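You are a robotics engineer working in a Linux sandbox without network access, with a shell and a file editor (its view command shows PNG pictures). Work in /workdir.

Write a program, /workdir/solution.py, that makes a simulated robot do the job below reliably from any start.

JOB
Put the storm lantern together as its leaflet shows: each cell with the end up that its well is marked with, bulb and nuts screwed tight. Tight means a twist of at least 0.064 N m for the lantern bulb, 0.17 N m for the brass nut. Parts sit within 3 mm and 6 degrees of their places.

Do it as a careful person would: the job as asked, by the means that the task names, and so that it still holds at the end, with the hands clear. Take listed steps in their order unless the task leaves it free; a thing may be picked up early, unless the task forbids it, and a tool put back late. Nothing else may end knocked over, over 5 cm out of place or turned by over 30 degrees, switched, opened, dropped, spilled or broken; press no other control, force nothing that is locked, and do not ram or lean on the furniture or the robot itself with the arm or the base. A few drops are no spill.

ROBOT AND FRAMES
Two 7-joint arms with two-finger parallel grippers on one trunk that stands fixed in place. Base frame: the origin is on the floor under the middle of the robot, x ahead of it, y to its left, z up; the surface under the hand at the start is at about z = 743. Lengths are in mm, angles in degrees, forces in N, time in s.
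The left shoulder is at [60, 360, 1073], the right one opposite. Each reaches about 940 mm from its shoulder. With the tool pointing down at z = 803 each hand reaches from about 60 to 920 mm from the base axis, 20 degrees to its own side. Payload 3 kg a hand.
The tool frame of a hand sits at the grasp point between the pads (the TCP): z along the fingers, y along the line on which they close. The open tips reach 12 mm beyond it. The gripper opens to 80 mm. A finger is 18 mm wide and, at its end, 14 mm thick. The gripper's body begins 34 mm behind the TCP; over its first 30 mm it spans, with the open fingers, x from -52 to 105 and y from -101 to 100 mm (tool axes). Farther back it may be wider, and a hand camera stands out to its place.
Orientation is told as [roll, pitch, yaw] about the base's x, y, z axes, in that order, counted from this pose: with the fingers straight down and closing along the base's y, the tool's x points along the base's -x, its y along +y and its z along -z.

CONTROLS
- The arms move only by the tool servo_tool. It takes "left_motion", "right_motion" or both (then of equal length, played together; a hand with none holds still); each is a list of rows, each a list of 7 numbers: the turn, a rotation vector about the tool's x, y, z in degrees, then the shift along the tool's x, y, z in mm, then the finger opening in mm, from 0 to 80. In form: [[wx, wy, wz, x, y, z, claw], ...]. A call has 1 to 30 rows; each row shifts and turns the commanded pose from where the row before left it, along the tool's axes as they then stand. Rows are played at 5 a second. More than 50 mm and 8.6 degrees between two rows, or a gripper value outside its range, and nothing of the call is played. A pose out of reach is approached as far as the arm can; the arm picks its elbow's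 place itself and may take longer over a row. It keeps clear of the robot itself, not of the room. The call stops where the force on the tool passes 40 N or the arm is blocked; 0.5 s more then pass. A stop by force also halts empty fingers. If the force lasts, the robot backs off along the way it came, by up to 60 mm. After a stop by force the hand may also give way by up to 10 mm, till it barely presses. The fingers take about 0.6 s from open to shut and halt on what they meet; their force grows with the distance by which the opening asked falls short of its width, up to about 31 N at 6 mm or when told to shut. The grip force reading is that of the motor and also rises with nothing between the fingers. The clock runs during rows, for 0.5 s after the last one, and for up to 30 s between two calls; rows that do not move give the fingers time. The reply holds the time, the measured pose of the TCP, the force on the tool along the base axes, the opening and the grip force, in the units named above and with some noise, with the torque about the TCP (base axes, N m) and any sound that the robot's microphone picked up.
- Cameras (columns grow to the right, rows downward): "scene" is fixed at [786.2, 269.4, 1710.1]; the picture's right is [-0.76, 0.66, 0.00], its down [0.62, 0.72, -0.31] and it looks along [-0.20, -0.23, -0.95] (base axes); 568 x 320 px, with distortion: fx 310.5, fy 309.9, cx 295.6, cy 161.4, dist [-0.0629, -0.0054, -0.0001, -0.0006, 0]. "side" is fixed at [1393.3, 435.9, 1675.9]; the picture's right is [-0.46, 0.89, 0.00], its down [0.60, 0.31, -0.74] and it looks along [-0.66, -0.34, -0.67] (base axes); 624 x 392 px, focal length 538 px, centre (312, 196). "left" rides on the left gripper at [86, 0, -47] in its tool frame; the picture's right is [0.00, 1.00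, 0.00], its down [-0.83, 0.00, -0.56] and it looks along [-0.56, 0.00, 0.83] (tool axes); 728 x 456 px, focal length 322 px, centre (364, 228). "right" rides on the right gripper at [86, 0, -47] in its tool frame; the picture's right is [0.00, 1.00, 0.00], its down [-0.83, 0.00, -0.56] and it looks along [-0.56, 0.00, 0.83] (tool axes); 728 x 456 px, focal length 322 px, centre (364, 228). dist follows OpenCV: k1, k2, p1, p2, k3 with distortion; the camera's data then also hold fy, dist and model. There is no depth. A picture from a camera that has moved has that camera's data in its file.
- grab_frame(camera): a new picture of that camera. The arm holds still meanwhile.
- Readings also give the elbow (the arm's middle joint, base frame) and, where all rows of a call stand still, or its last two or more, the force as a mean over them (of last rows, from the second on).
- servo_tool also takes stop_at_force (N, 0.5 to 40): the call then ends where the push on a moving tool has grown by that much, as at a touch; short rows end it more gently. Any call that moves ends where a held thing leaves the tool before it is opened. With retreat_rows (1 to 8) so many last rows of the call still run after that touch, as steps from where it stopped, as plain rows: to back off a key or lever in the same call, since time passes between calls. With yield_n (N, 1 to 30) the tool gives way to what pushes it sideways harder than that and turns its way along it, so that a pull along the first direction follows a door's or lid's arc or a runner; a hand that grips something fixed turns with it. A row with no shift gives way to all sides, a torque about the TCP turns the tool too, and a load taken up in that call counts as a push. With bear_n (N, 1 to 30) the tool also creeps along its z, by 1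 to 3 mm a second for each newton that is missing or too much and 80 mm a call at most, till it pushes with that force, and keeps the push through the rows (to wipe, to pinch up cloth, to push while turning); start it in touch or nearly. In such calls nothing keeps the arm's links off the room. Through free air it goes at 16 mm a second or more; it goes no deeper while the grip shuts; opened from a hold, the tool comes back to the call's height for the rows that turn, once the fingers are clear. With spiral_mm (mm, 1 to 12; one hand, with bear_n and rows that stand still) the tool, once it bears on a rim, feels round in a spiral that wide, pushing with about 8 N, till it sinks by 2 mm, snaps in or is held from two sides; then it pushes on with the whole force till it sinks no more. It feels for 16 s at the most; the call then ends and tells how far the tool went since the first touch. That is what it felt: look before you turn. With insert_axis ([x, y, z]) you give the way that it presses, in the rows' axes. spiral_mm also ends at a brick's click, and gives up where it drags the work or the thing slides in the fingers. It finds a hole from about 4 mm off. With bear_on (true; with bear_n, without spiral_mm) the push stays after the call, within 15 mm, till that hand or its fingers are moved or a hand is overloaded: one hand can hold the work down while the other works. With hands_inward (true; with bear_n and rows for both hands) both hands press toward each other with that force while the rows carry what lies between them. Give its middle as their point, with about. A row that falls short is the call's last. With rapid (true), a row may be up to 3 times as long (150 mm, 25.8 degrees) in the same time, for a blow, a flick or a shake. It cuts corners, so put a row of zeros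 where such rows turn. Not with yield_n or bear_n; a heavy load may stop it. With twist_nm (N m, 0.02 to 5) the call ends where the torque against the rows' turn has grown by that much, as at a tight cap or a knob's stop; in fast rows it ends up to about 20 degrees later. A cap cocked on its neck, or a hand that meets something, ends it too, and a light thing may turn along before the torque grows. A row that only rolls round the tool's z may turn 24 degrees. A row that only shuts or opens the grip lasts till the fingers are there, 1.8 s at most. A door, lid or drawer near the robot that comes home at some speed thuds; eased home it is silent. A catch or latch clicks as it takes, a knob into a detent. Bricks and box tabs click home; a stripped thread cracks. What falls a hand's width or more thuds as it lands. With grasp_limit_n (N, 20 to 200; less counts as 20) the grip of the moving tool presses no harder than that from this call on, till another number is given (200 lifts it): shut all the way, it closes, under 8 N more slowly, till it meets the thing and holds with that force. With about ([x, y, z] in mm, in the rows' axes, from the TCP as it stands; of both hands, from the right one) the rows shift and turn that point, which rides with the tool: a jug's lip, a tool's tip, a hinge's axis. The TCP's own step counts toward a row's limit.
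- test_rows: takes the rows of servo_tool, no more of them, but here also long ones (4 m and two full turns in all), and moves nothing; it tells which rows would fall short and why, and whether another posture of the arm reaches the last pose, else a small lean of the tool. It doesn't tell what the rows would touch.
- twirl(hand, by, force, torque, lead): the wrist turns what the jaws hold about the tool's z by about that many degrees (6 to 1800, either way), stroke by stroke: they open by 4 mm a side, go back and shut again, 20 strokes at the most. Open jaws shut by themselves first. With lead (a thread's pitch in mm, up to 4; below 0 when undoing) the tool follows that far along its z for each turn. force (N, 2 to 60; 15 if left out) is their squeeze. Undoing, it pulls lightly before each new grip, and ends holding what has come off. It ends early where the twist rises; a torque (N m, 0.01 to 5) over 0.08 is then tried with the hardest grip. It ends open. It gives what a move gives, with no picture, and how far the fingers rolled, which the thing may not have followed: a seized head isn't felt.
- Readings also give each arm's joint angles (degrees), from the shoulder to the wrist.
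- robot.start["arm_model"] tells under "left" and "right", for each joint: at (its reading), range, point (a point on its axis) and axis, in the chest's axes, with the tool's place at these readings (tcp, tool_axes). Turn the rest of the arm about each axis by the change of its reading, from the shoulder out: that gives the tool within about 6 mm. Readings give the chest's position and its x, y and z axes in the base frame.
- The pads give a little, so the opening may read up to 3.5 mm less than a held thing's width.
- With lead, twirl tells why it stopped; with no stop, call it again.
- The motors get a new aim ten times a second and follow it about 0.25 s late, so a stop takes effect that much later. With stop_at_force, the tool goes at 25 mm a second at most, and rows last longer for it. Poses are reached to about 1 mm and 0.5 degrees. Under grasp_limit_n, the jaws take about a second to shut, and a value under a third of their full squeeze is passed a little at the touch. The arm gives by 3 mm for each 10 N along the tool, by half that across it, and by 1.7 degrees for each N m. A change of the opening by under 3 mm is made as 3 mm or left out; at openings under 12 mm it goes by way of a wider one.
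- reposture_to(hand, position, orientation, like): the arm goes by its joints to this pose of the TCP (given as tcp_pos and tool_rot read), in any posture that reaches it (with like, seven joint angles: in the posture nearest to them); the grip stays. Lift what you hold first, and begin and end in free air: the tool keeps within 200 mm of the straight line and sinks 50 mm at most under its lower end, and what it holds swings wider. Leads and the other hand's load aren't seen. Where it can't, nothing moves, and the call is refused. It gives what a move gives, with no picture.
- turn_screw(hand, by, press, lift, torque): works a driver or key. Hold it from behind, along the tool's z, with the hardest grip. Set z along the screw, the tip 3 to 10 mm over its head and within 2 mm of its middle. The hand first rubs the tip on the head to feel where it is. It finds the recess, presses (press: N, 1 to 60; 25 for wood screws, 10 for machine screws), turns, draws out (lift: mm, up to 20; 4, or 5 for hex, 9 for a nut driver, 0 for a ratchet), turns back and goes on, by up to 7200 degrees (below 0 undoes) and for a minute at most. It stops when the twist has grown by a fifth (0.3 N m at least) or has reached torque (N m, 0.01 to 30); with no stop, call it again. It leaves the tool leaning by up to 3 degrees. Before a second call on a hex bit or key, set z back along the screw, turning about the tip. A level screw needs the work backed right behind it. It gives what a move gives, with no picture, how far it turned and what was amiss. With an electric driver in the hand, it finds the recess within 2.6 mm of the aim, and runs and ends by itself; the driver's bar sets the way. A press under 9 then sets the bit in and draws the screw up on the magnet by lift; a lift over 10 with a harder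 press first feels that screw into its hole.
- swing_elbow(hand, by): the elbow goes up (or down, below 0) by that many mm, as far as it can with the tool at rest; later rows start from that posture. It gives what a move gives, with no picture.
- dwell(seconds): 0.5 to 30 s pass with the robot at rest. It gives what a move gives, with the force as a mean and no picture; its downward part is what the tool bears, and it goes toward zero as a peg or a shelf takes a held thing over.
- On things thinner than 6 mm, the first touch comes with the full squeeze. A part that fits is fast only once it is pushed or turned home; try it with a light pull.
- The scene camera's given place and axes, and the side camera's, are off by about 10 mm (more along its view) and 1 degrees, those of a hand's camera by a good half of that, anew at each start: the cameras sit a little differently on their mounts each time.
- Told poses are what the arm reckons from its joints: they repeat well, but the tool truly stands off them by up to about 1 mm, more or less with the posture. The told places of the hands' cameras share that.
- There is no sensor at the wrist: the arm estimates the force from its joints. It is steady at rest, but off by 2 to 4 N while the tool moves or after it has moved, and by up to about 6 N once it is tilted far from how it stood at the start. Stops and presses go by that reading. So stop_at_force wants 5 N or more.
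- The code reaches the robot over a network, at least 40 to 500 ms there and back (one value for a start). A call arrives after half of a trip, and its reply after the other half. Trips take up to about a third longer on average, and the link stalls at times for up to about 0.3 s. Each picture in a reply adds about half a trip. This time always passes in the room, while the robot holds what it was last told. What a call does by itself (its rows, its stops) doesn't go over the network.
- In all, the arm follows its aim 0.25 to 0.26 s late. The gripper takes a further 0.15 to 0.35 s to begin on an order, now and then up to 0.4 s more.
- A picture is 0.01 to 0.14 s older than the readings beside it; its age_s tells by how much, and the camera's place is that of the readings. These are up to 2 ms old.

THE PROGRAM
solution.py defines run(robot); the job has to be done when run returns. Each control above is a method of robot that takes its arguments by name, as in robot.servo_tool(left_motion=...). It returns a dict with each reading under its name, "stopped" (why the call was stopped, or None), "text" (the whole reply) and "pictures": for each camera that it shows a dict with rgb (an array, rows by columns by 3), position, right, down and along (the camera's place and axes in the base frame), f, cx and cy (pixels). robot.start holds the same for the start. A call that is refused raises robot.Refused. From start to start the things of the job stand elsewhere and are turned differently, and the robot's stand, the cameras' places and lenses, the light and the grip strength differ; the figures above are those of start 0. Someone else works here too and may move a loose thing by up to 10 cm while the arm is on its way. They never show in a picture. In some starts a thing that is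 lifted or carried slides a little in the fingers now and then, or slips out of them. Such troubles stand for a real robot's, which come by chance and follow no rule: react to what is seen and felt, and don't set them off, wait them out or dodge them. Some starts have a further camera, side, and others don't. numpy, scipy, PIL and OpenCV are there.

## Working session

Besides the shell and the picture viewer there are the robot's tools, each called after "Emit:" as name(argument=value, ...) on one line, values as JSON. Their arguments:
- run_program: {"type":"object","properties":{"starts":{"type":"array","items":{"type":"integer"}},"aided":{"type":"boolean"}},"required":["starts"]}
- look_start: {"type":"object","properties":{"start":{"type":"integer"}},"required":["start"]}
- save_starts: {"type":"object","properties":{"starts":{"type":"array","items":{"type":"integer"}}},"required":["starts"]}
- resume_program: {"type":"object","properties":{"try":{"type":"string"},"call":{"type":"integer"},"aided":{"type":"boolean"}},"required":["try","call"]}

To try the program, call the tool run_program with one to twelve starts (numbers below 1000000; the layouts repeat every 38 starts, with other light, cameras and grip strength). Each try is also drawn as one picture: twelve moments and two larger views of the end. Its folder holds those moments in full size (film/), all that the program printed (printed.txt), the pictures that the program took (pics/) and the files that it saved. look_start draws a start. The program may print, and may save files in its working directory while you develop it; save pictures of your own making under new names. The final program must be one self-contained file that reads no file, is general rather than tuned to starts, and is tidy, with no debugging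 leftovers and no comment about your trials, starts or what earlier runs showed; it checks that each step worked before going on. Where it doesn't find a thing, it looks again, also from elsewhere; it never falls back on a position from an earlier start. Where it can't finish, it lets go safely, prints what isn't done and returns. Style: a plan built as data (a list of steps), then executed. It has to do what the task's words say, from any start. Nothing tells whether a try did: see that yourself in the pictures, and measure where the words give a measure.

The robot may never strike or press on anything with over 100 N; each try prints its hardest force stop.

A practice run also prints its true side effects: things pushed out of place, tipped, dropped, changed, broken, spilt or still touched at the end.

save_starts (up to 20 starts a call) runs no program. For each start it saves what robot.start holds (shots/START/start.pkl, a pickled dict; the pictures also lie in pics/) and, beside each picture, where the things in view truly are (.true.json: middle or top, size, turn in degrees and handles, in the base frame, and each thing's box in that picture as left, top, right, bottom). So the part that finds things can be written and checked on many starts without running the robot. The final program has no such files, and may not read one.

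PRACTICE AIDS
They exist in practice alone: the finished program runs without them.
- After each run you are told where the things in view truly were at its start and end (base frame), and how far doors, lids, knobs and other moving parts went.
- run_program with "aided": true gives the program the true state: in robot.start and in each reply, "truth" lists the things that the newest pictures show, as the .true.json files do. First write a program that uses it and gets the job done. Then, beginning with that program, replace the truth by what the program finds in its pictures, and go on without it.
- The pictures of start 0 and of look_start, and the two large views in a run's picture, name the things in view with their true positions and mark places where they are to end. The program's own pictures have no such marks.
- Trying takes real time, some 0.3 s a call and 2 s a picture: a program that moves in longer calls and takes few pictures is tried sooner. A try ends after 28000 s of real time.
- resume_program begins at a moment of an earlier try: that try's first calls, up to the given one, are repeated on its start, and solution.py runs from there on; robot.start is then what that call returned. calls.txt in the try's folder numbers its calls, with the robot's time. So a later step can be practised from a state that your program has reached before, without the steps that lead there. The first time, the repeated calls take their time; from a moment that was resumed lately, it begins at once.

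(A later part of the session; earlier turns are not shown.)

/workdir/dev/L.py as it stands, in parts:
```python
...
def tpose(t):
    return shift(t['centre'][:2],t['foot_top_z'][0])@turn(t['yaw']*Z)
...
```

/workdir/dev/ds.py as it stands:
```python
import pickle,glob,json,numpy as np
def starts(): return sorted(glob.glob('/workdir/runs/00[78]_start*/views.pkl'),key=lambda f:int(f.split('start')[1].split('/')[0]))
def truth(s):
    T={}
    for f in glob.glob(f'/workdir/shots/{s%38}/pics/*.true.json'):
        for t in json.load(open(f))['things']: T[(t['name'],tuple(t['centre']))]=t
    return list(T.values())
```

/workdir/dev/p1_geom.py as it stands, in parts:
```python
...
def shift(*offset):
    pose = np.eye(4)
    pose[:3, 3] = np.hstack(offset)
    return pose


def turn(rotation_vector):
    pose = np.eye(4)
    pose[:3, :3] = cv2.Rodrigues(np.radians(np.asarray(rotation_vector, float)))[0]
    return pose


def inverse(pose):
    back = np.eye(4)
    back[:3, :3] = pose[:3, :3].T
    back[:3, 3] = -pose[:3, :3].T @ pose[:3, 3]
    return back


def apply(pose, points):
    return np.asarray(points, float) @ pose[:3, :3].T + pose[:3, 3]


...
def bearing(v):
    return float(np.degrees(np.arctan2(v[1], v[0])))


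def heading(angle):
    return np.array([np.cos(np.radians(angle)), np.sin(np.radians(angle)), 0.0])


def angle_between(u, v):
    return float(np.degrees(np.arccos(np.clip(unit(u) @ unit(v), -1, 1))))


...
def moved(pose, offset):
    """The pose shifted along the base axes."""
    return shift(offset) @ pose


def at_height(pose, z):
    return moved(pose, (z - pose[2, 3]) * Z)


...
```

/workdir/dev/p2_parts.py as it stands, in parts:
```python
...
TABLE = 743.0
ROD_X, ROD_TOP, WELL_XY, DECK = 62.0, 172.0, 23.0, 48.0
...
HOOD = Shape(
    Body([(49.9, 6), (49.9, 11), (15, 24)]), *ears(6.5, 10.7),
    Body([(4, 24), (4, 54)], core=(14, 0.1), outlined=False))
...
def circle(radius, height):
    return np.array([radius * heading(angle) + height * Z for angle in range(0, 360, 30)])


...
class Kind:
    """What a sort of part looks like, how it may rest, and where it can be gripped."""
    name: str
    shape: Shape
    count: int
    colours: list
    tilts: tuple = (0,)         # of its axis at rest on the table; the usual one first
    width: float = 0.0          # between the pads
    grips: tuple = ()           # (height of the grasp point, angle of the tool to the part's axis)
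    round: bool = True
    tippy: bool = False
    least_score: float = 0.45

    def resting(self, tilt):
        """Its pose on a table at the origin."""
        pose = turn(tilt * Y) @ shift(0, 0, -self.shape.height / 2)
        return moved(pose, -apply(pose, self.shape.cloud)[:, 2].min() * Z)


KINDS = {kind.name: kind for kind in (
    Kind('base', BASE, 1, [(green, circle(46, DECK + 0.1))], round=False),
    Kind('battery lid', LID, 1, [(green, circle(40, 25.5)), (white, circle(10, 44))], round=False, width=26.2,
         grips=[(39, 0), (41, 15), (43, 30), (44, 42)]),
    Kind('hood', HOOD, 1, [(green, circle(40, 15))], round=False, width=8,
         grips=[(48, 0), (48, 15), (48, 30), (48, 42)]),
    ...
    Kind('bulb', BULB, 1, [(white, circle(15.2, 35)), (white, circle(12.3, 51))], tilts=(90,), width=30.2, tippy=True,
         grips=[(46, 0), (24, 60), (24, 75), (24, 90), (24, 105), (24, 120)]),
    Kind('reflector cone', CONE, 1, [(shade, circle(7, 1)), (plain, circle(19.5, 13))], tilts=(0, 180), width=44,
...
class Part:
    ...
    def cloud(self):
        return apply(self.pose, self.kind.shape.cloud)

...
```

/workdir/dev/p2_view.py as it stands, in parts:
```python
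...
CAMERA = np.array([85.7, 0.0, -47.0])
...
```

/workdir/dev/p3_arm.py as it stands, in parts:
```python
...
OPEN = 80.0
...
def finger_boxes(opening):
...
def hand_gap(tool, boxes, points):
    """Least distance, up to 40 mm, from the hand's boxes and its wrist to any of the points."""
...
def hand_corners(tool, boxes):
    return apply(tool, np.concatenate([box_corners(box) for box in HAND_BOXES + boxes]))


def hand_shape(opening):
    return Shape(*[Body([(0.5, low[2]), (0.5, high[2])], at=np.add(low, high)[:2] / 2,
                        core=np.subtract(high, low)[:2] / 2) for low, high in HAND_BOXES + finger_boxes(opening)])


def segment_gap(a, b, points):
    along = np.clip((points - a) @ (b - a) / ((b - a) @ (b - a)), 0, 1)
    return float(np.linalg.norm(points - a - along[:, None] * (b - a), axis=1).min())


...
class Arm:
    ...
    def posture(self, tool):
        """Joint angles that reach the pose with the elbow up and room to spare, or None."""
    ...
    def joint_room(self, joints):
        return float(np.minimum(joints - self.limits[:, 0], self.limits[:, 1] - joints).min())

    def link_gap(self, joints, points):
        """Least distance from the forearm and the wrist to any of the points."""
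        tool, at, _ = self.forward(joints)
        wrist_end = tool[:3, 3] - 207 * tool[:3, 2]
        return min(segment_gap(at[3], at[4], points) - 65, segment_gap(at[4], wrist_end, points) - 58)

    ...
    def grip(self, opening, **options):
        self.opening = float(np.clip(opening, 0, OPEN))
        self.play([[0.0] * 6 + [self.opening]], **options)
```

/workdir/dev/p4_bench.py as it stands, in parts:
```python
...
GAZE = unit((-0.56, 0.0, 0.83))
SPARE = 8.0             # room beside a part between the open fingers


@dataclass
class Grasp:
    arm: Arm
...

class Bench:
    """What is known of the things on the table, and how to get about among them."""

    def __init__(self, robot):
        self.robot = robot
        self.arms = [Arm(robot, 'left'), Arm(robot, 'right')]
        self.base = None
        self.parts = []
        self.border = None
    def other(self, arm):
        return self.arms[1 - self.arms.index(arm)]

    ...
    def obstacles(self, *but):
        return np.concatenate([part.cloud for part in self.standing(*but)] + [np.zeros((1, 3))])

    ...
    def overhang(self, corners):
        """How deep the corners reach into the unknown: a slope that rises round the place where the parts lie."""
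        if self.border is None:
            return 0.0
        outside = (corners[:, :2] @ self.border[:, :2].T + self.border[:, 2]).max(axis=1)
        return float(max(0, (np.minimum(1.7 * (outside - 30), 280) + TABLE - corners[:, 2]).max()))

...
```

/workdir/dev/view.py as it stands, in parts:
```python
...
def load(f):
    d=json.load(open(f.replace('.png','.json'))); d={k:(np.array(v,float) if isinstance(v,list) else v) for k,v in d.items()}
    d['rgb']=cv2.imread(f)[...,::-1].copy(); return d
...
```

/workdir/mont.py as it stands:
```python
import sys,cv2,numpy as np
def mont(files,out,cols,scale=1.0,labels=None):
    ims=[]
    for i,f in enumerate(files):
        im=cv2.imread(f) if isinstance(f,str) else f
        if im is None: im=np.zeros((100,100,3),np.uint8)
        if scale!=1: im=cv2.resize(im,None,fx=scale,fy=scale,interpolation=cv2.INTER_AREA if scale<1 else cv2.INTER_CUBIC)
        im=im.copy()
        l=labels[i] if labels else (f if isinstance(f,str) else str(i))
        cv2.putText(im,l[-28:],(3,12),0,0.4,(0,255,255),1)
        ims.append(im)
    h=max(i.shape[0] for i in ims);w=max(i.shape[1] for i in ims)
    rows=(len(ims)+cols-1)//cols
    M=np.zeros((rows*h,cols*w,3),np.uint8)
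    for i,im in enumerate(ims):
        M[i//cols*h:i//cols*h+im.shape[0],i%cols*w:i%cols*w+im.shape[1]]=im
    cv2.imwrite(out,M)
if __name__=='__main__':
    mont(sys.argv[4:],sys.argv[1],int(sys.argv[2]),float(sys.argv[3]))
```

```bash
cd /workdir; cat > dev/p5_plan.py <<'E'


# ---------------------------------------------------------------- choosing grips

DROPS = (0, 2, 4, 6, 9, 12, 15, 18, 21, 24)


@dataclass
class Grasp:
    arm: Arm
    hold: np.ndarray            # the part's pose in the tool frame
    opening: float
    cost: float


@dataclass
class Route:
    """How a part gets into the hand that puts it in: straight, or by way of the other hand or the table."""
    part: Part
    grasp: Grasp
    cost: float
    take: np.ndarray = None     # the other hand's hold
    lay: np.ndarray = None      # where the part is put down to be taken anew


def levelled(pose):
    """The pose of a round part, spun so that its y axis is level."""
    return pose @ turn(bearing(-pose[2, :2] if np.hypot(*pose[2, :2]) > 0.03 else pose[0, :2]) * Z)


def hold_at(height, pitch, roll=0.0):
    return inverse(shift(0, 0, height) @ turn(roll * Z) @ turn((180 + pitch) * Y))


def strain(arm, tool, joints):
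    """Cost of a posture near the end of the arm's reach or of a joint's range."""
    stretch = np.linalg.norm(tool[:3, 3] - 207 * tool[:3, 2] - arm.shoulder)
    return 0.004 * stretch + 0.12 * max(0, stretch - 755) + 0.25 * max(0, 30 - arm.joint_room(joints))


class Planner:
    """Chooses grips and tool poses that keep the hands clear of everything else."""

    def __init__(self, bench):
        self.bench = bench

    def grasps(self, arm, part, grips, rolls=range(0, 360, 15)):
        """Ways for the arm to take the part where it lies, the best first."""
        points, own, found = self.bench.obstacles(part), part.cloud, []
        close = points[np.linalg.norm(points - part.middle, axis=1) < 260]
        pose = levelled(part.pose) if part.kind.round else part.pose
        for height, pitch in grips:
            for roll in (0, 180) if part.kind.shape is HOOD else rolls:
                for signed in {pitch, -pitch % 360}:
                    tool = pose @ inverse(hold_at(height, signed, roll))
                    grasp = self.rate_grasp(arm, part, tool, points, close, own)
                    if grasp:
                        found.append(grasp)
        return sorted(found, key=lambda grasp: grasp.cost)

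    def rate_grasp(self, arm, part, tool, points, close, own):
        lean = angle_between(tool[:3, 2], -Z)
        if lean > 50 or abs(tool[2, 1]) > 0.3:
            return None
        opening = min(OPEN, part.kind.width + 16)
        sink = max(0, TABLE + 1.5 - hand_corners(tool, finger_boxes(opening))[:, 2].min())
        tool = tool @ shift(0, 0, sink / tool[2, 2])
        joints = arm.posture(tool) if sink < 6 else None
        if joints is None or hand_gap(tool, finger_boxes(opening), own) < 0.8:
            return None
        way = [tool, tool @ shift(0, 0, -30), tool @ shift(0, 0, -65), tool @ shift(0, 0, -LOOKOUT),
               moved(tool, 50 * Z), moved(tool @ shift(0, 0, -LOOKOUT), 60 * Z)]
        gap = min(hand_gap(pose, finger_boxes(opening), close) for pose in way)
        if gap < 6:
            opening -= 8
            gap = min(hand_gap(pose, finger_boxes(opening), close) for pose in way) - 1
        if gap < 1.5 or arm.link_gap(joints, points) < 10 or arm.posture(at_height(tool, TABLE + 240)) is None:
            return None
        sight = segment_gap(apply(way[1], CAMERA), part.middle, close) if len(close) else 40
        cost = (0.15 * lean + max(0, 14 - gap) + 0.4 * max(0, 20 - sight) + strain(arm, tool, joints)
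                + 0.2 * self.bench.overhang(hand_corners(tool, finger_boxes(opening))))
        return Grasp(arm, inverse(tool) @ part.pose, opening, cost)

    def seating(self, arm, kind, hold, seat, drops=DROPS):
        """(cost, spin about the seat's axis, height above the seat to let go at), or None."""
        points = self.bench.obstacles()
        points = points[(np.linalg.norm(points[:, :2] - seat[:2, 3], axis=1) < 170) & (points[:, 2] > seat[2, 3] - 10)]
        tall = points[:, 2] > self.bench.base.pose[2, 3] + DECK + 2
        rods = tall & (np.abs(apply(inverse(self.bench.base.pose), points)[:, 0]) > ROD_X - 3.5)
        boxes, best = finger_boxes(kind.width + 7), None
        for spin in range(0, 360, 5 if kind.round else 180):
            tool = seat @ turn(spin * Z) @ inverse(hold)
            joints = arm.posture(tool)
            if joints is None or arm.posture(moved(tool, 170 * Z)) is None:
                continue
            room = min(hand_gap(moved(tool, rise * Z), boxes, points[rods]) for rise in range(drops[-1], 130, 25))
            for drop in drops[::-1]:
                pose = moved(tool, drop * Z)
                room = min(room, hand_gap(pose, boxes, points[rods]))
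                if room < 3.5 or hand_gap(pose, boxes, points[~rods]) < 1.3:
                    break
                cost = 0.3 * drop + max(0, 11 - room) + strain(arm, tool, joints)
                if best is None or cost < best[0]:
                    best = cost, spin, drop
        return best

    def meeting(self, giver, give, take, width):
        """Tool poses (giver's, taker's) for passing a part from one hold to the other, or None."""
        taker, best = self.bench.other(giver), None
        hand, boxes = hand_shape(width + 16).cloud, finger_boxes(width + 16)
        middle = (giver.shoulder + taker.shoulder) / 2 + (440, 0, 70)
        for spin in range(0, 360, 90):
            between = take @ turn(spin * Z) @ inverse(give)
            room = min(hand_gap(pose, boxes, hand) for pose in (between, inverse(between)))
            if room < 1.5:
                continue
            for swing in (90, 65):
                for roll in range(0, 360, 30):
                    pose = shift(middle) @ turn(-np.sign(taker.shoulder[1]) * swing * Z) @ turn(90 * Y) @ turn(roll * Z)
                    pair = (giver, pose @ between), (taker, pose)
                    postures = [arm.posture(tool) for arm, tool in pair]
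                    if any(joints is None for joints in postures):
                        continue
                    cost = sum(strain(arm, tool, joints) + 0.02 * abs(joints[6] - arm.limits[6].mean())
                               + 3 * max(0, tool[2, 2]) for (arm, tool), joints in zip(pair, postures))
                    cost += 0.5 * max(0, 8 - room) + 4 * abs(between[1, 1])
                    if best is None or cost < best[0]:
                        best = cost, pose @ between, pose
        return best and best[1:]

    def route(self, part, seat, flipped=False):
        """The cheapest way to get the part into a hand that can seat it, without putting it down, or None."""
        kind, routes = part.kind, []
        upright = next(grip for grip in kind.grips if grip[1] == (180 if flipped else 0))
        for arm in self.bench.arms:
            if not kind.round:
                for grasp in self.grasps(arm, part, [upright], range(0, 360, 5)):
                    seating = self.seating(arm, kind, grasp.hold, seat, DROPS[:1])
                    if seating:
                        routes.append(Route(part, grasp, grasp.cost + seating[0]))
                continue
            seating = self.seating(arm, kind, hold_at(*upright), seat)
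            if not seating:
                continue
            routes += [Route(part, grasp, grasp.cost + seating[0]) for grasp in self.grasps(arm, part, [upright])[:1]]
            if (part.pose[2, 2] < 0.5) != flipped or abs(part.pose[2, 2]) < 0.5:
                giver, tried = self.bench.other(arm), []
                for grasp in self.grasps(giver, part, [grip for grip in kind.grips if grip != upright]):
                    sort = np.round(inverse(grasp.hold)[2, [0, 2, 3]] * (5, 5, 0.2)).tolist()
                    if sort not in tried:
                        tried.append(sort)
                        if self.meeting(giver, grasp.hold, hold_at(*upright), kind.width):
                            routes.append(Route(part, grasp, grasp.cost + seating[0] + 15, take=hold_at(*upright)))
                            break
        return min(routes, key=lambda route: route.cost, default=None)
E
python - <<'E'
s=open('/workdir/dev/p4_bench.py').read()
a=s.index("@dataclass\nclass Grasp"); b=s.index("class Bench")
s=s[:a]+s[b:]
s=s.replace("SPARE = 8.0             # room beside a part between the open fingers","LOOKOUT = 105.0         # from a grasp back to where the part is looked at first")
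open('/workdir/dev/p4_bench.py','w').write(s)
s=open('/workdir/dev/p2_parts.py').read()
s=s.replace("[(39, 0), (41, 15), (43, 30), (44, 42)]","[(43.3, 0), (45, 15), (46, 30), (46, 42)]")
open('/workdir/dev/p2_parts.py','w').write(s)
E
cat > dev/mock.py <<'E'
exec(open('/workdir/dev/L.py').read())
def DEBUG(*a): pass
for _f in ('p4_bench','p5_plan'): exec(compile(open(f'/workdir/dev/{_f}.py').read(),_f,'exec'),globals())
class Rob: pass
def bench(s):
    r=Rob(); r.start=pickle.load(open(f'/workdir/shots/{s}/start.pkl','rb')); b=Bench(r)
    for t in truth(s):
        n=[k for k in KINDS if t['name'] in (k,'lantern '+k)]
        if not n: continue
        k=KINDS[n[0]]
        if n[0]=='base': b.base=Part(k,tpose(t),True)
        elif n[0]=='bulb': b.parts.append(Part(k,shift(t['centre'][:2],743)@turn(t['yaw']*Z)@k.resting(90)))
        else: b.parts.append(Part(k,shift(t['centre'][:2],743)@turn(t['yaw']*Z)))
    b.border=ConvexHull(b.obstacles()[:-1,:2]).equations
    return b
E
cat > /tmp/t8.py <<'E'
exec(open('/workdir/dev/mock.py').read())
for s in map(int,sys.argv[1:]):
    b=bench(s); pl=Planner(b); t=time.time(); o=[]
    steps=[('cell',shift(23,23,8),0),('cell',shift(-23,-23,8),0),('cell',shift(-23,23,69)@turn(180*X),1),('cell',shift(23,-23,69)@turn(180*X),1),('battery lid',shift(0,0,48),0),('reflector cone',shift(0,0,73.4),0),('bulb',shift(0,0,80),0),('globe',shift(0,0,73.4),0),('hood',shift(0,0,143.4),0),('brass nut',shift(62,0,168),0),('brass nut',shift(-62,0,168),0)]
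    for n,seat,fl in steps:
        seat=b.base.pose@seat; ps=[p for p in b.parts if p.kind.name==n and not p.placed]
        rs=[r for r in (pl.route(p,seat,fl) for p in ps) if r]
        if rs:
            r=min(rs,key=lambda r:r.cost); p=r.part; arm=r.grasp.arm if r.take is None else b.other(r.grasp.arm)
            st=pl.seating(arm,p.kind,r.grasp.hold if r.take is None else r.take,seat)
            o.append('%s %s%s c%.0f d%d'%(n.split()[-1],r.grasp.arm.side[0],'H' if r.take is not None else '',r.cost,st[2]))
        else: p=ps[0]; o.append(n.split()[-1]+' NONE')
        p.pose=seat; p.placed=True
    print(s,'%.0fs'%(time.time()-t),' | '.join(o),flush=True)
E
export OMP_NUM_THREADS=1; python /tmp/t8.py 0 1 & python /tmp/t8.py 34 2; wait
```

```text
34 11s cell NONE | cell r c12 d6 | cell lH c26 d6 | cell lH c35 d18 | lid NONE | cone r c9 d4 | bulb NONE | globe r c8 d0 | hood NONE | nut NONE | nut NONE
0 21s cell r c12 d6 | cell l c11 d6 | cell lH c26 d6 | cell lH c27 d6 | lid r c5 d0 | cone l c6 d4 | bulb NONE | globe r c5 d0 | hood l c5 d0 | nut r c4 d0 | nut r c5 d0
2 20s cell l c11 d6 | cell l c11 d6 | cell lH c27 d6 | cell lH c31 d6 | lid r c5 d0 | cone r c11 d4 | bulb NONE | globe r c4 d0 | hood l c9 d0 | nut r c5 d0 | nut l c5 d0
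1 23s cell l c11 d6 | cell l c11 d6 | cell lH c25 d6 | cell lH c28 d6 | lid r c5 d0 | cone l c6 d4 | bulb NONE | globe r c4 d0 | hood l c5 d0 | nut l c5 d0 | nut l c5 d0
```

```bash
cd /workdir; python - <<'E'
s=open('dev/p2_parts.py').read()
s=s.replace("[(46, 0), (24, 60), (24, 75), (24, 90), (24, 105), (24, 120)]","[(47, 0), (22.5, 90), (22.5, 105), (22.5, 120), (22.5, 75)]")
s=s.replace("[(green, circle(46, DECK + 0.1))], round=False),","[(green, circle(46, DECK + 0.1))], round=False, width=36, grips=[(DECK + 1, 0)],\n         rolls=(45, 135, 225, 315)),")
s=s.replace("round=False, width=8,","round=False, width=8, rolls=(0, 180),")
s=s.replace("round=False, width=26.2,","round=False, width=26.2,\n         rolls=range(0, 360, 5),")
s=s.replace("    round: bool = True\n","    rolls: tuple = range(0, 360, 15)    # of the tool about the part's axis\n    round: bool = True\n")
open('dev/p2_parts.py','w').write(s)
s=open('dev/p5_plan.py').read()
s=s.replace("def grasps(self, arm, part, grips, rolls=range(0, 360, 15)):","def grasps(self, arm, part, grips):")
s=s.replace("for roll in (0, 180) if part.kind.shape is HOOD else rolls:","for roll in part.kind.rolls:")
s=s.replace("[upright], range(0, 360, 5)):","[upright]):")
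s=s.replace("        opening = min(OPEN, part.kind.width + 16)","        opening = min(OPEN, part.kind.width + (10 if part is self.bench.base else 16))")
s=s.replace('''        boxes, best = finger_boxes(kind.width + 7), None
''','''        boxes, best = finger_boxes(kind.width + 7), None
        over = max(40, TABLE + ROD_TOP + 25 - apply(seat, kind.shape.cloud)[:, 2].min())
''').replace("arm.posture(moved(tool, 170 * Z))","arm.posture(moved(tool, over * Z))")
s=s.replace("points[:, 2] > seat[2, 3] - 10)","points[:, 2] > TABLE + DECK - 4)")
s+='''
    def spots(self, part):
        """Free places on the table for a part, the handiest first."""
        bench, radius = self.bench, np.hypot(*(part.cloud - part.middle)[:, :2].T).max()
        points = bench.obstacles(part)[:-1, :2]
        grid = np.mgrid[200:950:20, -450:350:20].reshape(2, -1).T
        inside = -(grid @ bench.border[:, :2].T + bench.border[:, 2]).max(axis=1) - radius
        room = cKDTree(points).query(grid)[0] - radius
        reach = np.sort([np.linalg.norm(grid - arm.shoulder[:2], axis=1) for arm in bench.arms], axis=0)
        cost = (0.5 * np.maximum(0, 50 - room) + 0.3 * np.maximum(0, 25 - inside) + 0.2 * np.maximum(0, reach[0] - 730)
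                + 0.1 * np.maximum(0, reach[1] - 740) + 0.01 * np.linalg.norm(grid - part.middle[:2], axis=1))
        order = [k for k in np.argsort(cost) if room[k] > 12 and inside[k] > 0]
        chosen = []
        for spot in grid[order]:
            if all(np.linalg.norm(spot - other) > 45 for other in chosen):
                chosen.append(spot)
        return chosen[:8]

    def lay_down(self, arm, part, hold, seat, flipped):
        """A pose on the table from which the part, held like this, can go on to its seat; or None."""
        was, points = part.pose, self.bench.obstacles(part)
        try:
            for spot in self.spots(part):
                options = []
                for tilt in part.kind.tilts:
                    for yaw in range(0, 360, 30):
                        for spin in range(0, 360, 90) if tilt % 180 else [0]:
                            part.pose = shift(spot, TABLE) @ turn(yaw * Z) @ part.kind.resting(tilt) @ turn(spin * Z)
                            if np.linalg.norm(points - part.middle, axis=1).min() > 0:
                                grasp = self.rate_grasp(arm, part, part.pose @ inverse(hold), points, points, part.cloud)
                                options += [(grasp.cost, part.pose)] if grasp else []
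                    if options:
                        break
                for _, part.pose in sorted(options, key=lambda option: option[0])[:3]:
                    if self.route(part, seat, flipped):
                        return part.pose
        finally:
            part.pose = was
        return None

    def detour(self, part, seat, flipped):
        """A route by way of the table, for a part that cannot be taken from where it lies to its seat."""
        grasps = [grasp for arm in self.bench.arms for grasp in self.grasps(arm, part, part.kind.grips)[:2]]
        for grasp in sorted(grasps, key=lambda grasp: grasp.cost):
            lay = self.lay_down(grasp.arm, part, grasp.hold, seat, flipped)
            if lay is not None:
                return Route(part, grasp, grasp.cost + 40, lay=lay)
        return None

    def nearer_base(self):
        """A pose for the base that brings both rods within an arm's easy reach, or None if they are."""
        base = self.bench.base

        def stretch(pose):
            rods = apply(pose, [(ROD_X, 0, 0), (-ROD_X, 0, 0), (0, 35, 0), (0, -35, 0)])[:, :2]
            return min(np.linalg.norm(rods - arm.shoulder[:2], axis=1).max() for arm in self.bench.arms)
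        if stretch(base.pose) < 790:
            return None
        others = cKDTree(self.bench.obstacles(base)[:, :2])
        options = [moved(base.pose, far * heading(way)) @ turn(yaw * Z)
                   for far in (25, 35, 44) for way in range(0, 360, 10) for yaw in (-24, -12, 0, 12, 24)]
        outline = base.kind.shape.cloud[::7]
        return min(options, key=lambda pose: max(stretch(pose), 770)
                   + 3 * max(0, 12 - others.query(apply(pose, outline)[:, :2])[0].min()))
'''
s=s.replace('''                            if np.linalg.norm(points - part.middle, axis=1).min() > 0:
                                grasp = self.rate_grasp(arm, part, part.pose @ inverse(hold), points, points, part.cloud)
                                options += [(grasp.cost, part.pose)] if grasp else []
''','''                            grasp = self.rate_grasp(arm, part, part.pose @ inverse(hold), points, points, part.cloud)
                            options += [(grasp.cost, part.pose)] if grasp else []
''')
open('dev/p5_plan.py','w').write(s)
s=open('/tmp/t8.py').read()
s=s.replace("    for n,seat,fl in steps:","""    nb=pl.nearer_base()
    if nb is not None:
        g=[g.cost for a in b.arms for g in pl.grasps(a,b.base,b.base.kind.grips)]; o.append('base %s %s'%((nb-b.base.pose)[:2,3],np.round(g))); b.base.pose=nb
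    for n,seat,fl in steps:""")
s=s.replace("        if rs:\n","""        if not rs:
            for p in ps:
                r=pl.detour(p,seat,fl)
                if r: o.append('via %s %s'%(r.grasp.arm.side[0],r.lay[:2,3])); p.pose=r.lay; rs=[pl.route(p,seat,fl)]; break
        if rs:
""")
open('/tmp/t8.py','w').write(s)
E
export OMP_NUM_THREADS=1; (python /tmp/t8.py 34 $(seq 0 2 32) 36 > /tmp/a.txt 2>&1 & python /tmp/t8.py $(seq 1 2 37) > /tmp/b.txt 2>&1; wait); sort -n /tmp/a.txt /tmp/b.txt | sed 's/ d0//g; s/cell //g; s/ d6//g'
```

```text
0 22s r c12 | l c11 | lH c26 | lH c27 | lid r c5 | cone l c6 d4 | via l [495.1  124.38] | bulb lH c20 | globe r c5 | hood l c5 | nut r c4 | nut r c5
1 20s l c11 | l c11 | lH c25 | lH c28 | lid r c5 | cone l c6 d4 | bulb rH c20 | globe r c4 | hood l c5 | nut l c5 | nut l c5
2 19s l c11 | l c11 | lH c27 | lH c31 | lid r c5 | cone r c11 d4 | bulb NONE | globe r c4 | hood l c9 | nut r c5 | nut l c5
3 20s r c11 | l c11 | rH c29 | lH c28 | lid r c5 | cone r c6 d4 | bulb lH c19 | globe r c4 | hood l c5 | nut r c5 | nut r c9
4 17s r c11 | l c13 | lH c30 | lH c37 | lid r c10 | cone l c7 d4 | bulb lH c27 | globe r c5 | hood r c5 | nut l c7 | nut l c6
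5 25s l c11 | l c12 | rH c28 | lH c29 | via l [740.  70.] | lid l c6 | cone l c7 d4 | via l [594.38 134.9 ] | bulb lH c28 | globe l c5 | hood r c5 | nut l c5 | nut r c11
6 20s l c11 | r c11 | lH c25 | lH c29 | lid r c5 | cone l c7 d4 | bulb rH c28 | globe r c4 | hood l c5 | nut r c5 | nut r c5
7 21s l c12 | l c15 | lH c32 | lH c32 | via r [780.  30.] | lid l c11 | cone l c6 d4 | bulb lH c27 | globe r c5 | hood r c5 | nut l c5 | nut l c5
8 25s l c11 | r c11 | lH c26 | lH c30 | lid r c9 | cone r c6 d4 | via l [555.1  -64.38] | bulb rH c20 | globe r c5 | hood l c5 | nut l c5 | nut r c5
9 25s r c11 | r c11 | lH c26 | lH c30 d18 | lid NONE | cone r c7 d4 | via r [671.25 -10.  ] | bulb lH c21 | globe r c5 | hood NONE | via r [660. -70.] | nut r c6 | nut NONE
10 20s l c11 | r c11 | lH c25 | lH c28 | lid r c5 | cone l c6 d4 | bulb NONE | globe l c5 | hood l c5 | nut r c4 | nut r c7
11 17s r c11 | r c12 | lH c33 d18 | rH c32 | lid r c5 | cone r c5 d4 | bulb NONE | globe r c4 | hood l c7 | nut r c4 | nut r c5
12 19s r c11 | l c11 | lH c26 | rH c32 | lid r c5 | cone r c10 d4 | bulb lH c27 | globe r c4 | hood l c5 | nut r c5 | nut r c11
13 20s r c11 | r c16 | rH c29 | lH c29 | lid r c8 | cone r c6 d4 | bulb NONE | globe r c4 | hood l c5 | nut r c5 | nut r c6
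14 18s r c11 | l c12 | lH c34 | lH c31 | lid r c5 | cone l c7 d4 | bulb NONE | globe r c5 | hood l c5 | nut r c4 | nut l c5
15 20s l c11 | l c11 | lH c28 d4 | lH c30 | lid r c7 | cone l c6 d4 | bulb lH c32 | globe r c5 | hood r c5 | nut r c5 | nut l c5
16 21s l c11 | r c11 | lH c26 | lH c29 | lid r c6 | cone l c14 d4 | bulb lH c19 | globe r c5 | hood r c5 | nut l c5 | nut l c5
17 18s r c11 | l c12 | lH c30 | rH c33 | lid r c5 | cone l c7 d4 | bulb lH c19 | globe r c4 | hood r c5 | nut r c5 | nut r c5
18 18s l c10 | l c11 | lH c26 | lH c30 | lid r c5 | cone l c6 d4 | bulb lH c19 | globe r c5 | hood r c4 | nut l c4 | nut r c5
19 18s l c11 | r c11 | lH c29 | lH c33 | lid r c8 | cone r c8 d4 | bulb lH c31 | globe r c5 | hood l c5 | nut r c4 | nut r c5
20 22s l c11 | l c11 | lH c26 | lH c29 | lid l c12 | cone l c7 d4 | via r [435.1  124.38] | bulb lH c19 | globe r c5 | hood r c5 | nut r c5 | nut l c5
21 25s l c11 | l c15 | lH c28 | rH c28 | lid r c6 | cone l c8 d4 | via l [504.9  -84.38] | bulb rH c27 | globe r c4 | hood l c5 | nut l c5 | nut r c5
22 21s r c11 | l c12 | lH c26 | lH c30 | lid r c5 | cone r c6 d4 | bulb lH c20 | globe r c4 | hood l c5 | nut r c4 | nut r c5
23 24s l c11 | l c12 | lH c28 | lH c33 | via l [640. 110.] | lid l c5 | cone l c7 d4 | bulb lH c20 | globe r c5 | hood r c5 | nut r c5 | nut r c7
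24 20s l c10 | l c11 | lH c25 | lH c30 | lid r c5 | cone l c6 d4 | bulb NONE | globe r c5 | hood r c4 | nut l c5 | nut l c4
25 21s l c11 | r c11 | lH c29 | rH c31 | lid r c5 | cone r c6 d4 | bulb rH c58 | globe r c4 | hood r c4 | nut r c5 | nut l c6
26 28s l c11 | l c11 | lH c26 | lH c28 | lid r c5 | cone r c6 d4 | via l [411.25  90.  ] | bulb lH c26 | globe r c5 | hood l c5 | nut l c4 | nut r c9
27 20s l c11 | l c13 | lH c27 | lH c37 d18 | lid r c5 | cone r c5 d4 | bulb rH c20 | globe r c4 | hood l c5 | nut r c5 | nut r c5
28 21s r c11 | l c12 | lH c28 | lH c38 d18 | lid r c6 | cone r c6 d4 | bulb NONE | globe r c4 | hood l c5 | nut r c5 | nut r c5
29 23s r c10 | l c12 | lH c29 | NONE | lid r c5 | cone l c8 d4 | via l [505.62  14.9 ] | bulb lH c19 | globe r c4 | hood l c5 | nut r c4 | nut l c5
30 22s l c11 | l c11 | lH c25 | lH c33 d4 | lid r c5 | cone r c6 d4 | bulb lH c35 | globe r c5 | hood l c5 | nut r c5 | nut l c5
31 24s l c11 | r c11 | lH c25 | lH c30 d18 | lid r c11 | cone l c7 d4 | bulb lH c19 | globe r c4 | hood l c5 | nut r c5 | nut r c5
32 25s r c11 | l c15 | lH c30 | via r [580. -70.] | lH c25 | lid r c5 | via r [580. -70.] | cone r c6 d4 | bulb lH c20 | globe r c4 | hood r c8 | nut r c5 | nut r c5
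33 22s l c11 | r c13 | lH c28 | lH c32 | lid r c6 | cone l c6 d4 | bulb lH c20 | globe r c4 | hood l c5 | nut l c5 | nut l c5
34 19s base [-41.35 -15.05] [] | r c13 | r c11 | lH c26 | lH c29 d18 | via l [720.  50.] | lid r c9 | cone r c6 d4 | via r [615.1   24.38] | bulb lH c21 | globe r c14 | hood r c6 | nut r c20 | nut NONE
35 29s l c11 | l c11 | rH c29 | lH c26 | via r [760. -50.] | lid r c8 | cone r c6 d4 | bulb lH c27 | globe l c5 | hood r c5 | nut l c5 | nut r c12
36 21s r c11 | l c11 | lH c29 | lH c31 | lid r c10 | cone l c7 d4 | bulb lH c21 | globe l c5 | hood r c5 | nut r c5 | nut r c5
37 19s l c10 | r c11 | lH c25 | lH c33 | lid r c5 | cone r c6 d4 | bulb lH c24 | globe r c4 | hood l c5 | nut r c5 | nut l c6
```

```bash
cd /workdir/dev; ls -la; wc -l p*.py; cat build.sh; cat p0_head.py p1_geom.py p2_shapes.py
```

```text
total 156
drwxr-xr-x 2 agent agent  4096 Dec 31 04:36 .
drwxr-xr-x 7 agent agent  4096 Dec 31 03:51 ..
-rw-r--r-- 1 agent agent  1759 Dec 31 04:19 L.py
-rw-r--r-- 1 agent agent  2021 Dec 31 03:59 ba.py
-rwxr-xr-x 1 agent agent   189 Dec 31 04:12 build.sh
-rw-r--r-- 1 agent agent  7066 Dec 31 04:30 cal.pkl
-rw-r--r-- 1 agent agent  1968 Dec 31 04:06 collect.py
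-rw-r--r-- 1 agent agent  1315 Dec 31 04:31 dbg.py
-rw-r--r-- 1 agent agent  2413 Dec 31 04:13 dims.py
-rw-r--r-- 1 agent agent   369 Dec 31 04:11 ds.py
-rw-r--r-- 1 agent agent   617 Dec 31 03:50 e1.py
-rw-r--r-- 1 agent agent  1386 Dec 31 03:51 e2.py
-rw-r--r-- 1 agent agent   846 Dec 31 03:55 e3.py
-rw-r--r-- 1 agent agent  2068 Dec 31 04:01 e4.py
-rw-r--r-- 1 agent agent  2335 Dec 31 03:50 lib0.py
-rw-r--r-- 1 agent agent  2011 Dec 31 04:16 makes.py
-rw-r--r-- 1 agent agent   733 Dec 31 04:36 mock.py
-rw-r--r-- 1 agent agent   388 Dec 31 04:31 p0_head.py
-rw-r--r-- 1 agent agent  1741 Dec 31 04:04 p1_geom.py
-rw-r--r-- 1 agent agent  8398 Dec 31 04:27 p2_find.py
-rw-r--r-- 1 agent agent  5609 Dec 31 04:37 p2_parts.py
-rw-r--r-- 1 agent agent  5596 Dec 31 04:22 p2_shapes.py
-rw-r--r-- 1 agent agent  5947 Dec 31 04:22 p2_view.py
-rw-r--r-- 1 agent agent  9768 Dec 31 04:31 p3_arm.py
-rw-r--r-- 1 agent agent  7392 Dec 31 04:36 p4_bench.py
-rw-r--r-- 1 agent agent 11681 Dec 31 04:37 p5_plan.py
-rw-r--r-- 1 agent agent   897 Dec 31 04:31 t_survey.py
-rw-r--r-- 1 agent agent  1462 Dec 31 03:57 view.py
   12 p0_head.py
   72 p1_geom.py
  155 p2_find.py
  131 p2_parts.py
  106 p2_shapes.py
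  121 p2_view.py
  212 p3_arm.py
  156 p4_bench.py
  219 p5_plan.py
 1184 total
#!/bin/bash
# build.sh tailfile -> solution.py
cd /workdir
cat dev/p0_head.py dev/p1_geom.py dev/p2_shapes.py dev/p2_parts.py dev/p2_view.py dev/p2_find.py dev/p3_arm.py "$@" > solution.py
"""Assemble the storm lantern as its leaflet shows.

Lengths are in mm and angles in degrees. A pose is a 4 x 4 matrix; a part's own frame
lies in the middle of its underside, with z up and x along the line of the rods.
"""
from dataclasses import dataclass, field

import cv2
import numpy as np
from scipy.spatial import ConvexHull, cKDTree
from scipy.spatial.transform import Rotation


# ---------------------------------------------------------------- geometry

X, Y, Z = np.eye(3)


def unit(v):
    v = np.asarray(v, float)
    return v / np.maximum(np.linalg.norm(v, axis=-1, keepdims=True), 1e-9)


def shift(*offset):
    pose = np.eye(4)
    pose[:3, 3] = np.hstack(offset)
    return pose


def turn(rotation_vector):
    pose = np.eye(4)
    pose[:3, :3] = cv2.Rodrigues(np.radians(np.asarray(rotation_vector, float)))[0]
    return pose


def inverse(pose):
    back = np.eye(4)
    back[:3, :3] = pose[:3, :3].T
    back[:3, 3] = -pose[:3, :3].T @ pose[:3, 3]
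    return back


def apply(pose, points):
    return np.asarray(points, float) @ pose[:3, :3].T + pose[:3, 3]


def turn_between(a, b):
    """Rotation vector, in the axes of a, that turns a into b."""
    return Rotation.from_matrix(a[:3, :3].T @ b[:3, :3]).as_rotvec(degrees=True)


def distance(a, b):
    return float(np.linalg.norm(a[:3, 3] - b[:3, 3]))


def bearing(v):
    return float(np.degrees(np.arctan2(v[1], v[0])))


def heading(angle):
    return np.array([np.cos(np.radians(angle)), np.sin(np.radians(angle)), 0.0])


def angle_between(u, v):
    return float(np.degrees(np.arccos(np.clip(unit(u) @ unit(v), -1, 1))))


def wrap(angle, period=360):
    return (angle + period / 2) % period - period / 2


def moved(pose, offset):
    """The pose shifted along the base axes."""
    return shift(offset) @ pose


def at_height(pose, z):
    return moved(pose, (z - pose[2, 3]) * Z)


def downward(yaw, lean=0.0, toward=None):
    """Tool pointing down with its camera facing `yaw`; the fingers lean to `toward`."""
    axis = -heading((yaw if toward is None else toward) + 90)
    return turn(lean * axis) @ turn(yaw * Z) @ turn(180 * Y)

# ---------------------------------------------------------------- shapes

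RAY_STEPS = np.array([1, 2, 3.5, 6, 9, 13, 17, 22, 27, 33, 40, 48, 57, 67, 78, 90, 105, 120, 140])


class Body:
    """A profile of (radius, height), bottom up, swept round an upright axis or a rectangle.

    `sharp` lists the profile's corners that show as lines; the rest show only as an outline.
    """

    def __init__(self, profile, sharp=(), at=(0, 0), core=(0, 0), hollow=False, outlined=True):
        self.profile = np.array(profile, float)
        self.at, self.core = np.array(at, float), np.array(core, float)
        self.hollow, self.outlined = hollow, outlined and not hollow
        rings = [self.ring(*corner) for corner in self.profile]
        self.points = np.concatenate([points for points, _ in rings])
        self.outward = np.concatenate([outward for _, outward in rings])
        self.corner = np.concatenate([np.full(len(points), k) for k, (points, _) in enumerate(rings)])
        self.sharp = np.isin(self.corner, sharp)

    def ring(self, radius, height, spacing=2.0):
        points, outward = [], []
        count = max(3, int(radius * np.pi / 2 / spacing))
        for quarter, signs in enumerate(((1, 1), (-1, 1), (-1, -1), (1, -1))):
            middle = np.r_[self.at + self.core * signs, height]
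            arc = [heading(90 * (quarter + (k + 0.5) / count)) for k in range(count)]
            side, ahead = heading(90 * quarter + 90), heading(90 * quarter + 180)
            flat = np.arange(spacing / 2, 2 * self.core[quarter % 2], spacing)
            points += [middle + radius * way for way in arc] + [middle + radius * side + s * ahead for s in flat]
            outward += arc + [side] * len(flat)
        return np.array(points), np.array(outward)

    def skin(self):
        """Points all over the top and the sides."""
        line = np.vstack([(0, self.profile[-1, 1]), self.profile[::-1]])
        rings = [self.ring(*corner)[0] for a, b in zip(line, line[1:])
                 for corner in np.linspace(b, a, int(np.linalg.norm(a - b) / 4) + 2)]
        xs, ys = np.meshgrid(*[np.arange(-half, half + 1, 4) for half in self.core])
        top = np.c_[xs.ravel(), ys.ravel(), np.zeros(xs.size)] + np.r_[self.at, self.profile[-1, 1]]
        return np.concatenate(rings + [top])

    def edges(self, eye):
        """Points and directions of the lines that the body would show from `eye`."""
        keep = self.sharp
        walls = []
        if self.outlined:
            rise = np.diff(np.vstack([self.profile[0] - (1, 0), self.profile, self.profile[-1] - (1, 0)]), axis=0)
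            ray = eye - self.points
            level = np.einsum('ij,ij->i', ray, self.outward)
            below, above = (rise[k, 1] * level - rise[k, 0] * ray[:, 2] > 0 for k in (self.corner, self.corner + 1))
            keep = keep | (below != above)
            walls = [] if self.core.any() else self.walls(eye)
        lines = [(self.points[keep], np.cross(Z, self.outward[keep]))] + walls
        return np.concatenate([p for p, _ in lines]), np.concatenate([t for _, t in lines])

    def walls(self, eye, spacing=2.0):
        lines, away = [], eye[:2] - self.at
        for (r0, z0), (r1, z1) in zip(self.profile, self.profile[1:]):
            cosine = (r0 - (r1 - r0) / max(z1 - z0, 1e-6) * (z0 - eye[2])) / max(np.hypot(*away), 1e-6)
            if z1 > z0 and abs(cosine) < 0.98:
                for sign in (1, -1):
                    way = heading(bearing(away) + sign * np.degrees(np.arccos(cosine)))
                    a, b = np.r_[self.at, z0] + r0 * way, np.r_[self.at, z1] + r1 * way
                    count = max(1, int(np.linalg.norm(b - a) / spacing))
                    share = (np.arange(count)[:, None] + 0.5) / count
                    lines.append((a + share * (b - a), np.tile(unit(b - a), (count, 1))))
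        return lines

    def contains(self, points, margin):
        flat = np.maximum(np.abs(points[..., :2] - self.at) - self.core, 0)
        radius = np.interp(points[..., 2], self.profile[:, 1], self.profile[:, 0])
        return ((np.hypot(flat[..., 0], flat[..., 1]) < radius - margin)
                & (points[..., 2] > self.profile[0, 1] + margin) & (points[..., 2] < self.profile[-1, 1] - margin))


class Shape:
    """The look of a part: its bodies less its hollows."""

    def __init__(self, *bodies, clear=False):
        self.bodies, self.clear = bodies, clear
        skin = np.concatenate([body.skin() for body in bodies if not body.hollow])
        skin = skin[self.contains(skin, -0.1) & ~self.contains(skin, 0.5)]
        self.cloud = skin[np.unique((skin / 3).round(), axis=0, return_index=True)[1]]
        self.height = skin[:, 2].max()
        self.radius = np.hypot(skin[:, 0], skin[:, 1]).max()

    def contains(self, points, margin=0.15):
        inside = np.zeros(points.shape[:-1], bool)
        for body in self.bodies:
            inside = inside & ~body.contains(points, -margin) if body.hollow else inside | body.contains(points, margin)
        return inside

    def hides(self, points, eye, margin=0.15):
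        if self.clear or not len(points):
            return np.zeros(len(points), bool)
        rays = points[:, None] + unit(eye - points)[:, None] * RAY_STEPS[:, None]
        return self.contains(rays, margin).any(axis=1)

    def edges(self, eye):
        lines = [body.edges(eye) for body in self.bodies]
        points, tangents = np.concatenate([p for p, _ in lines]), np.concatenate([t for _, t in lines])
        seen = ~self.hides(points, eye)
        return points[seen], tangents[seen]
```

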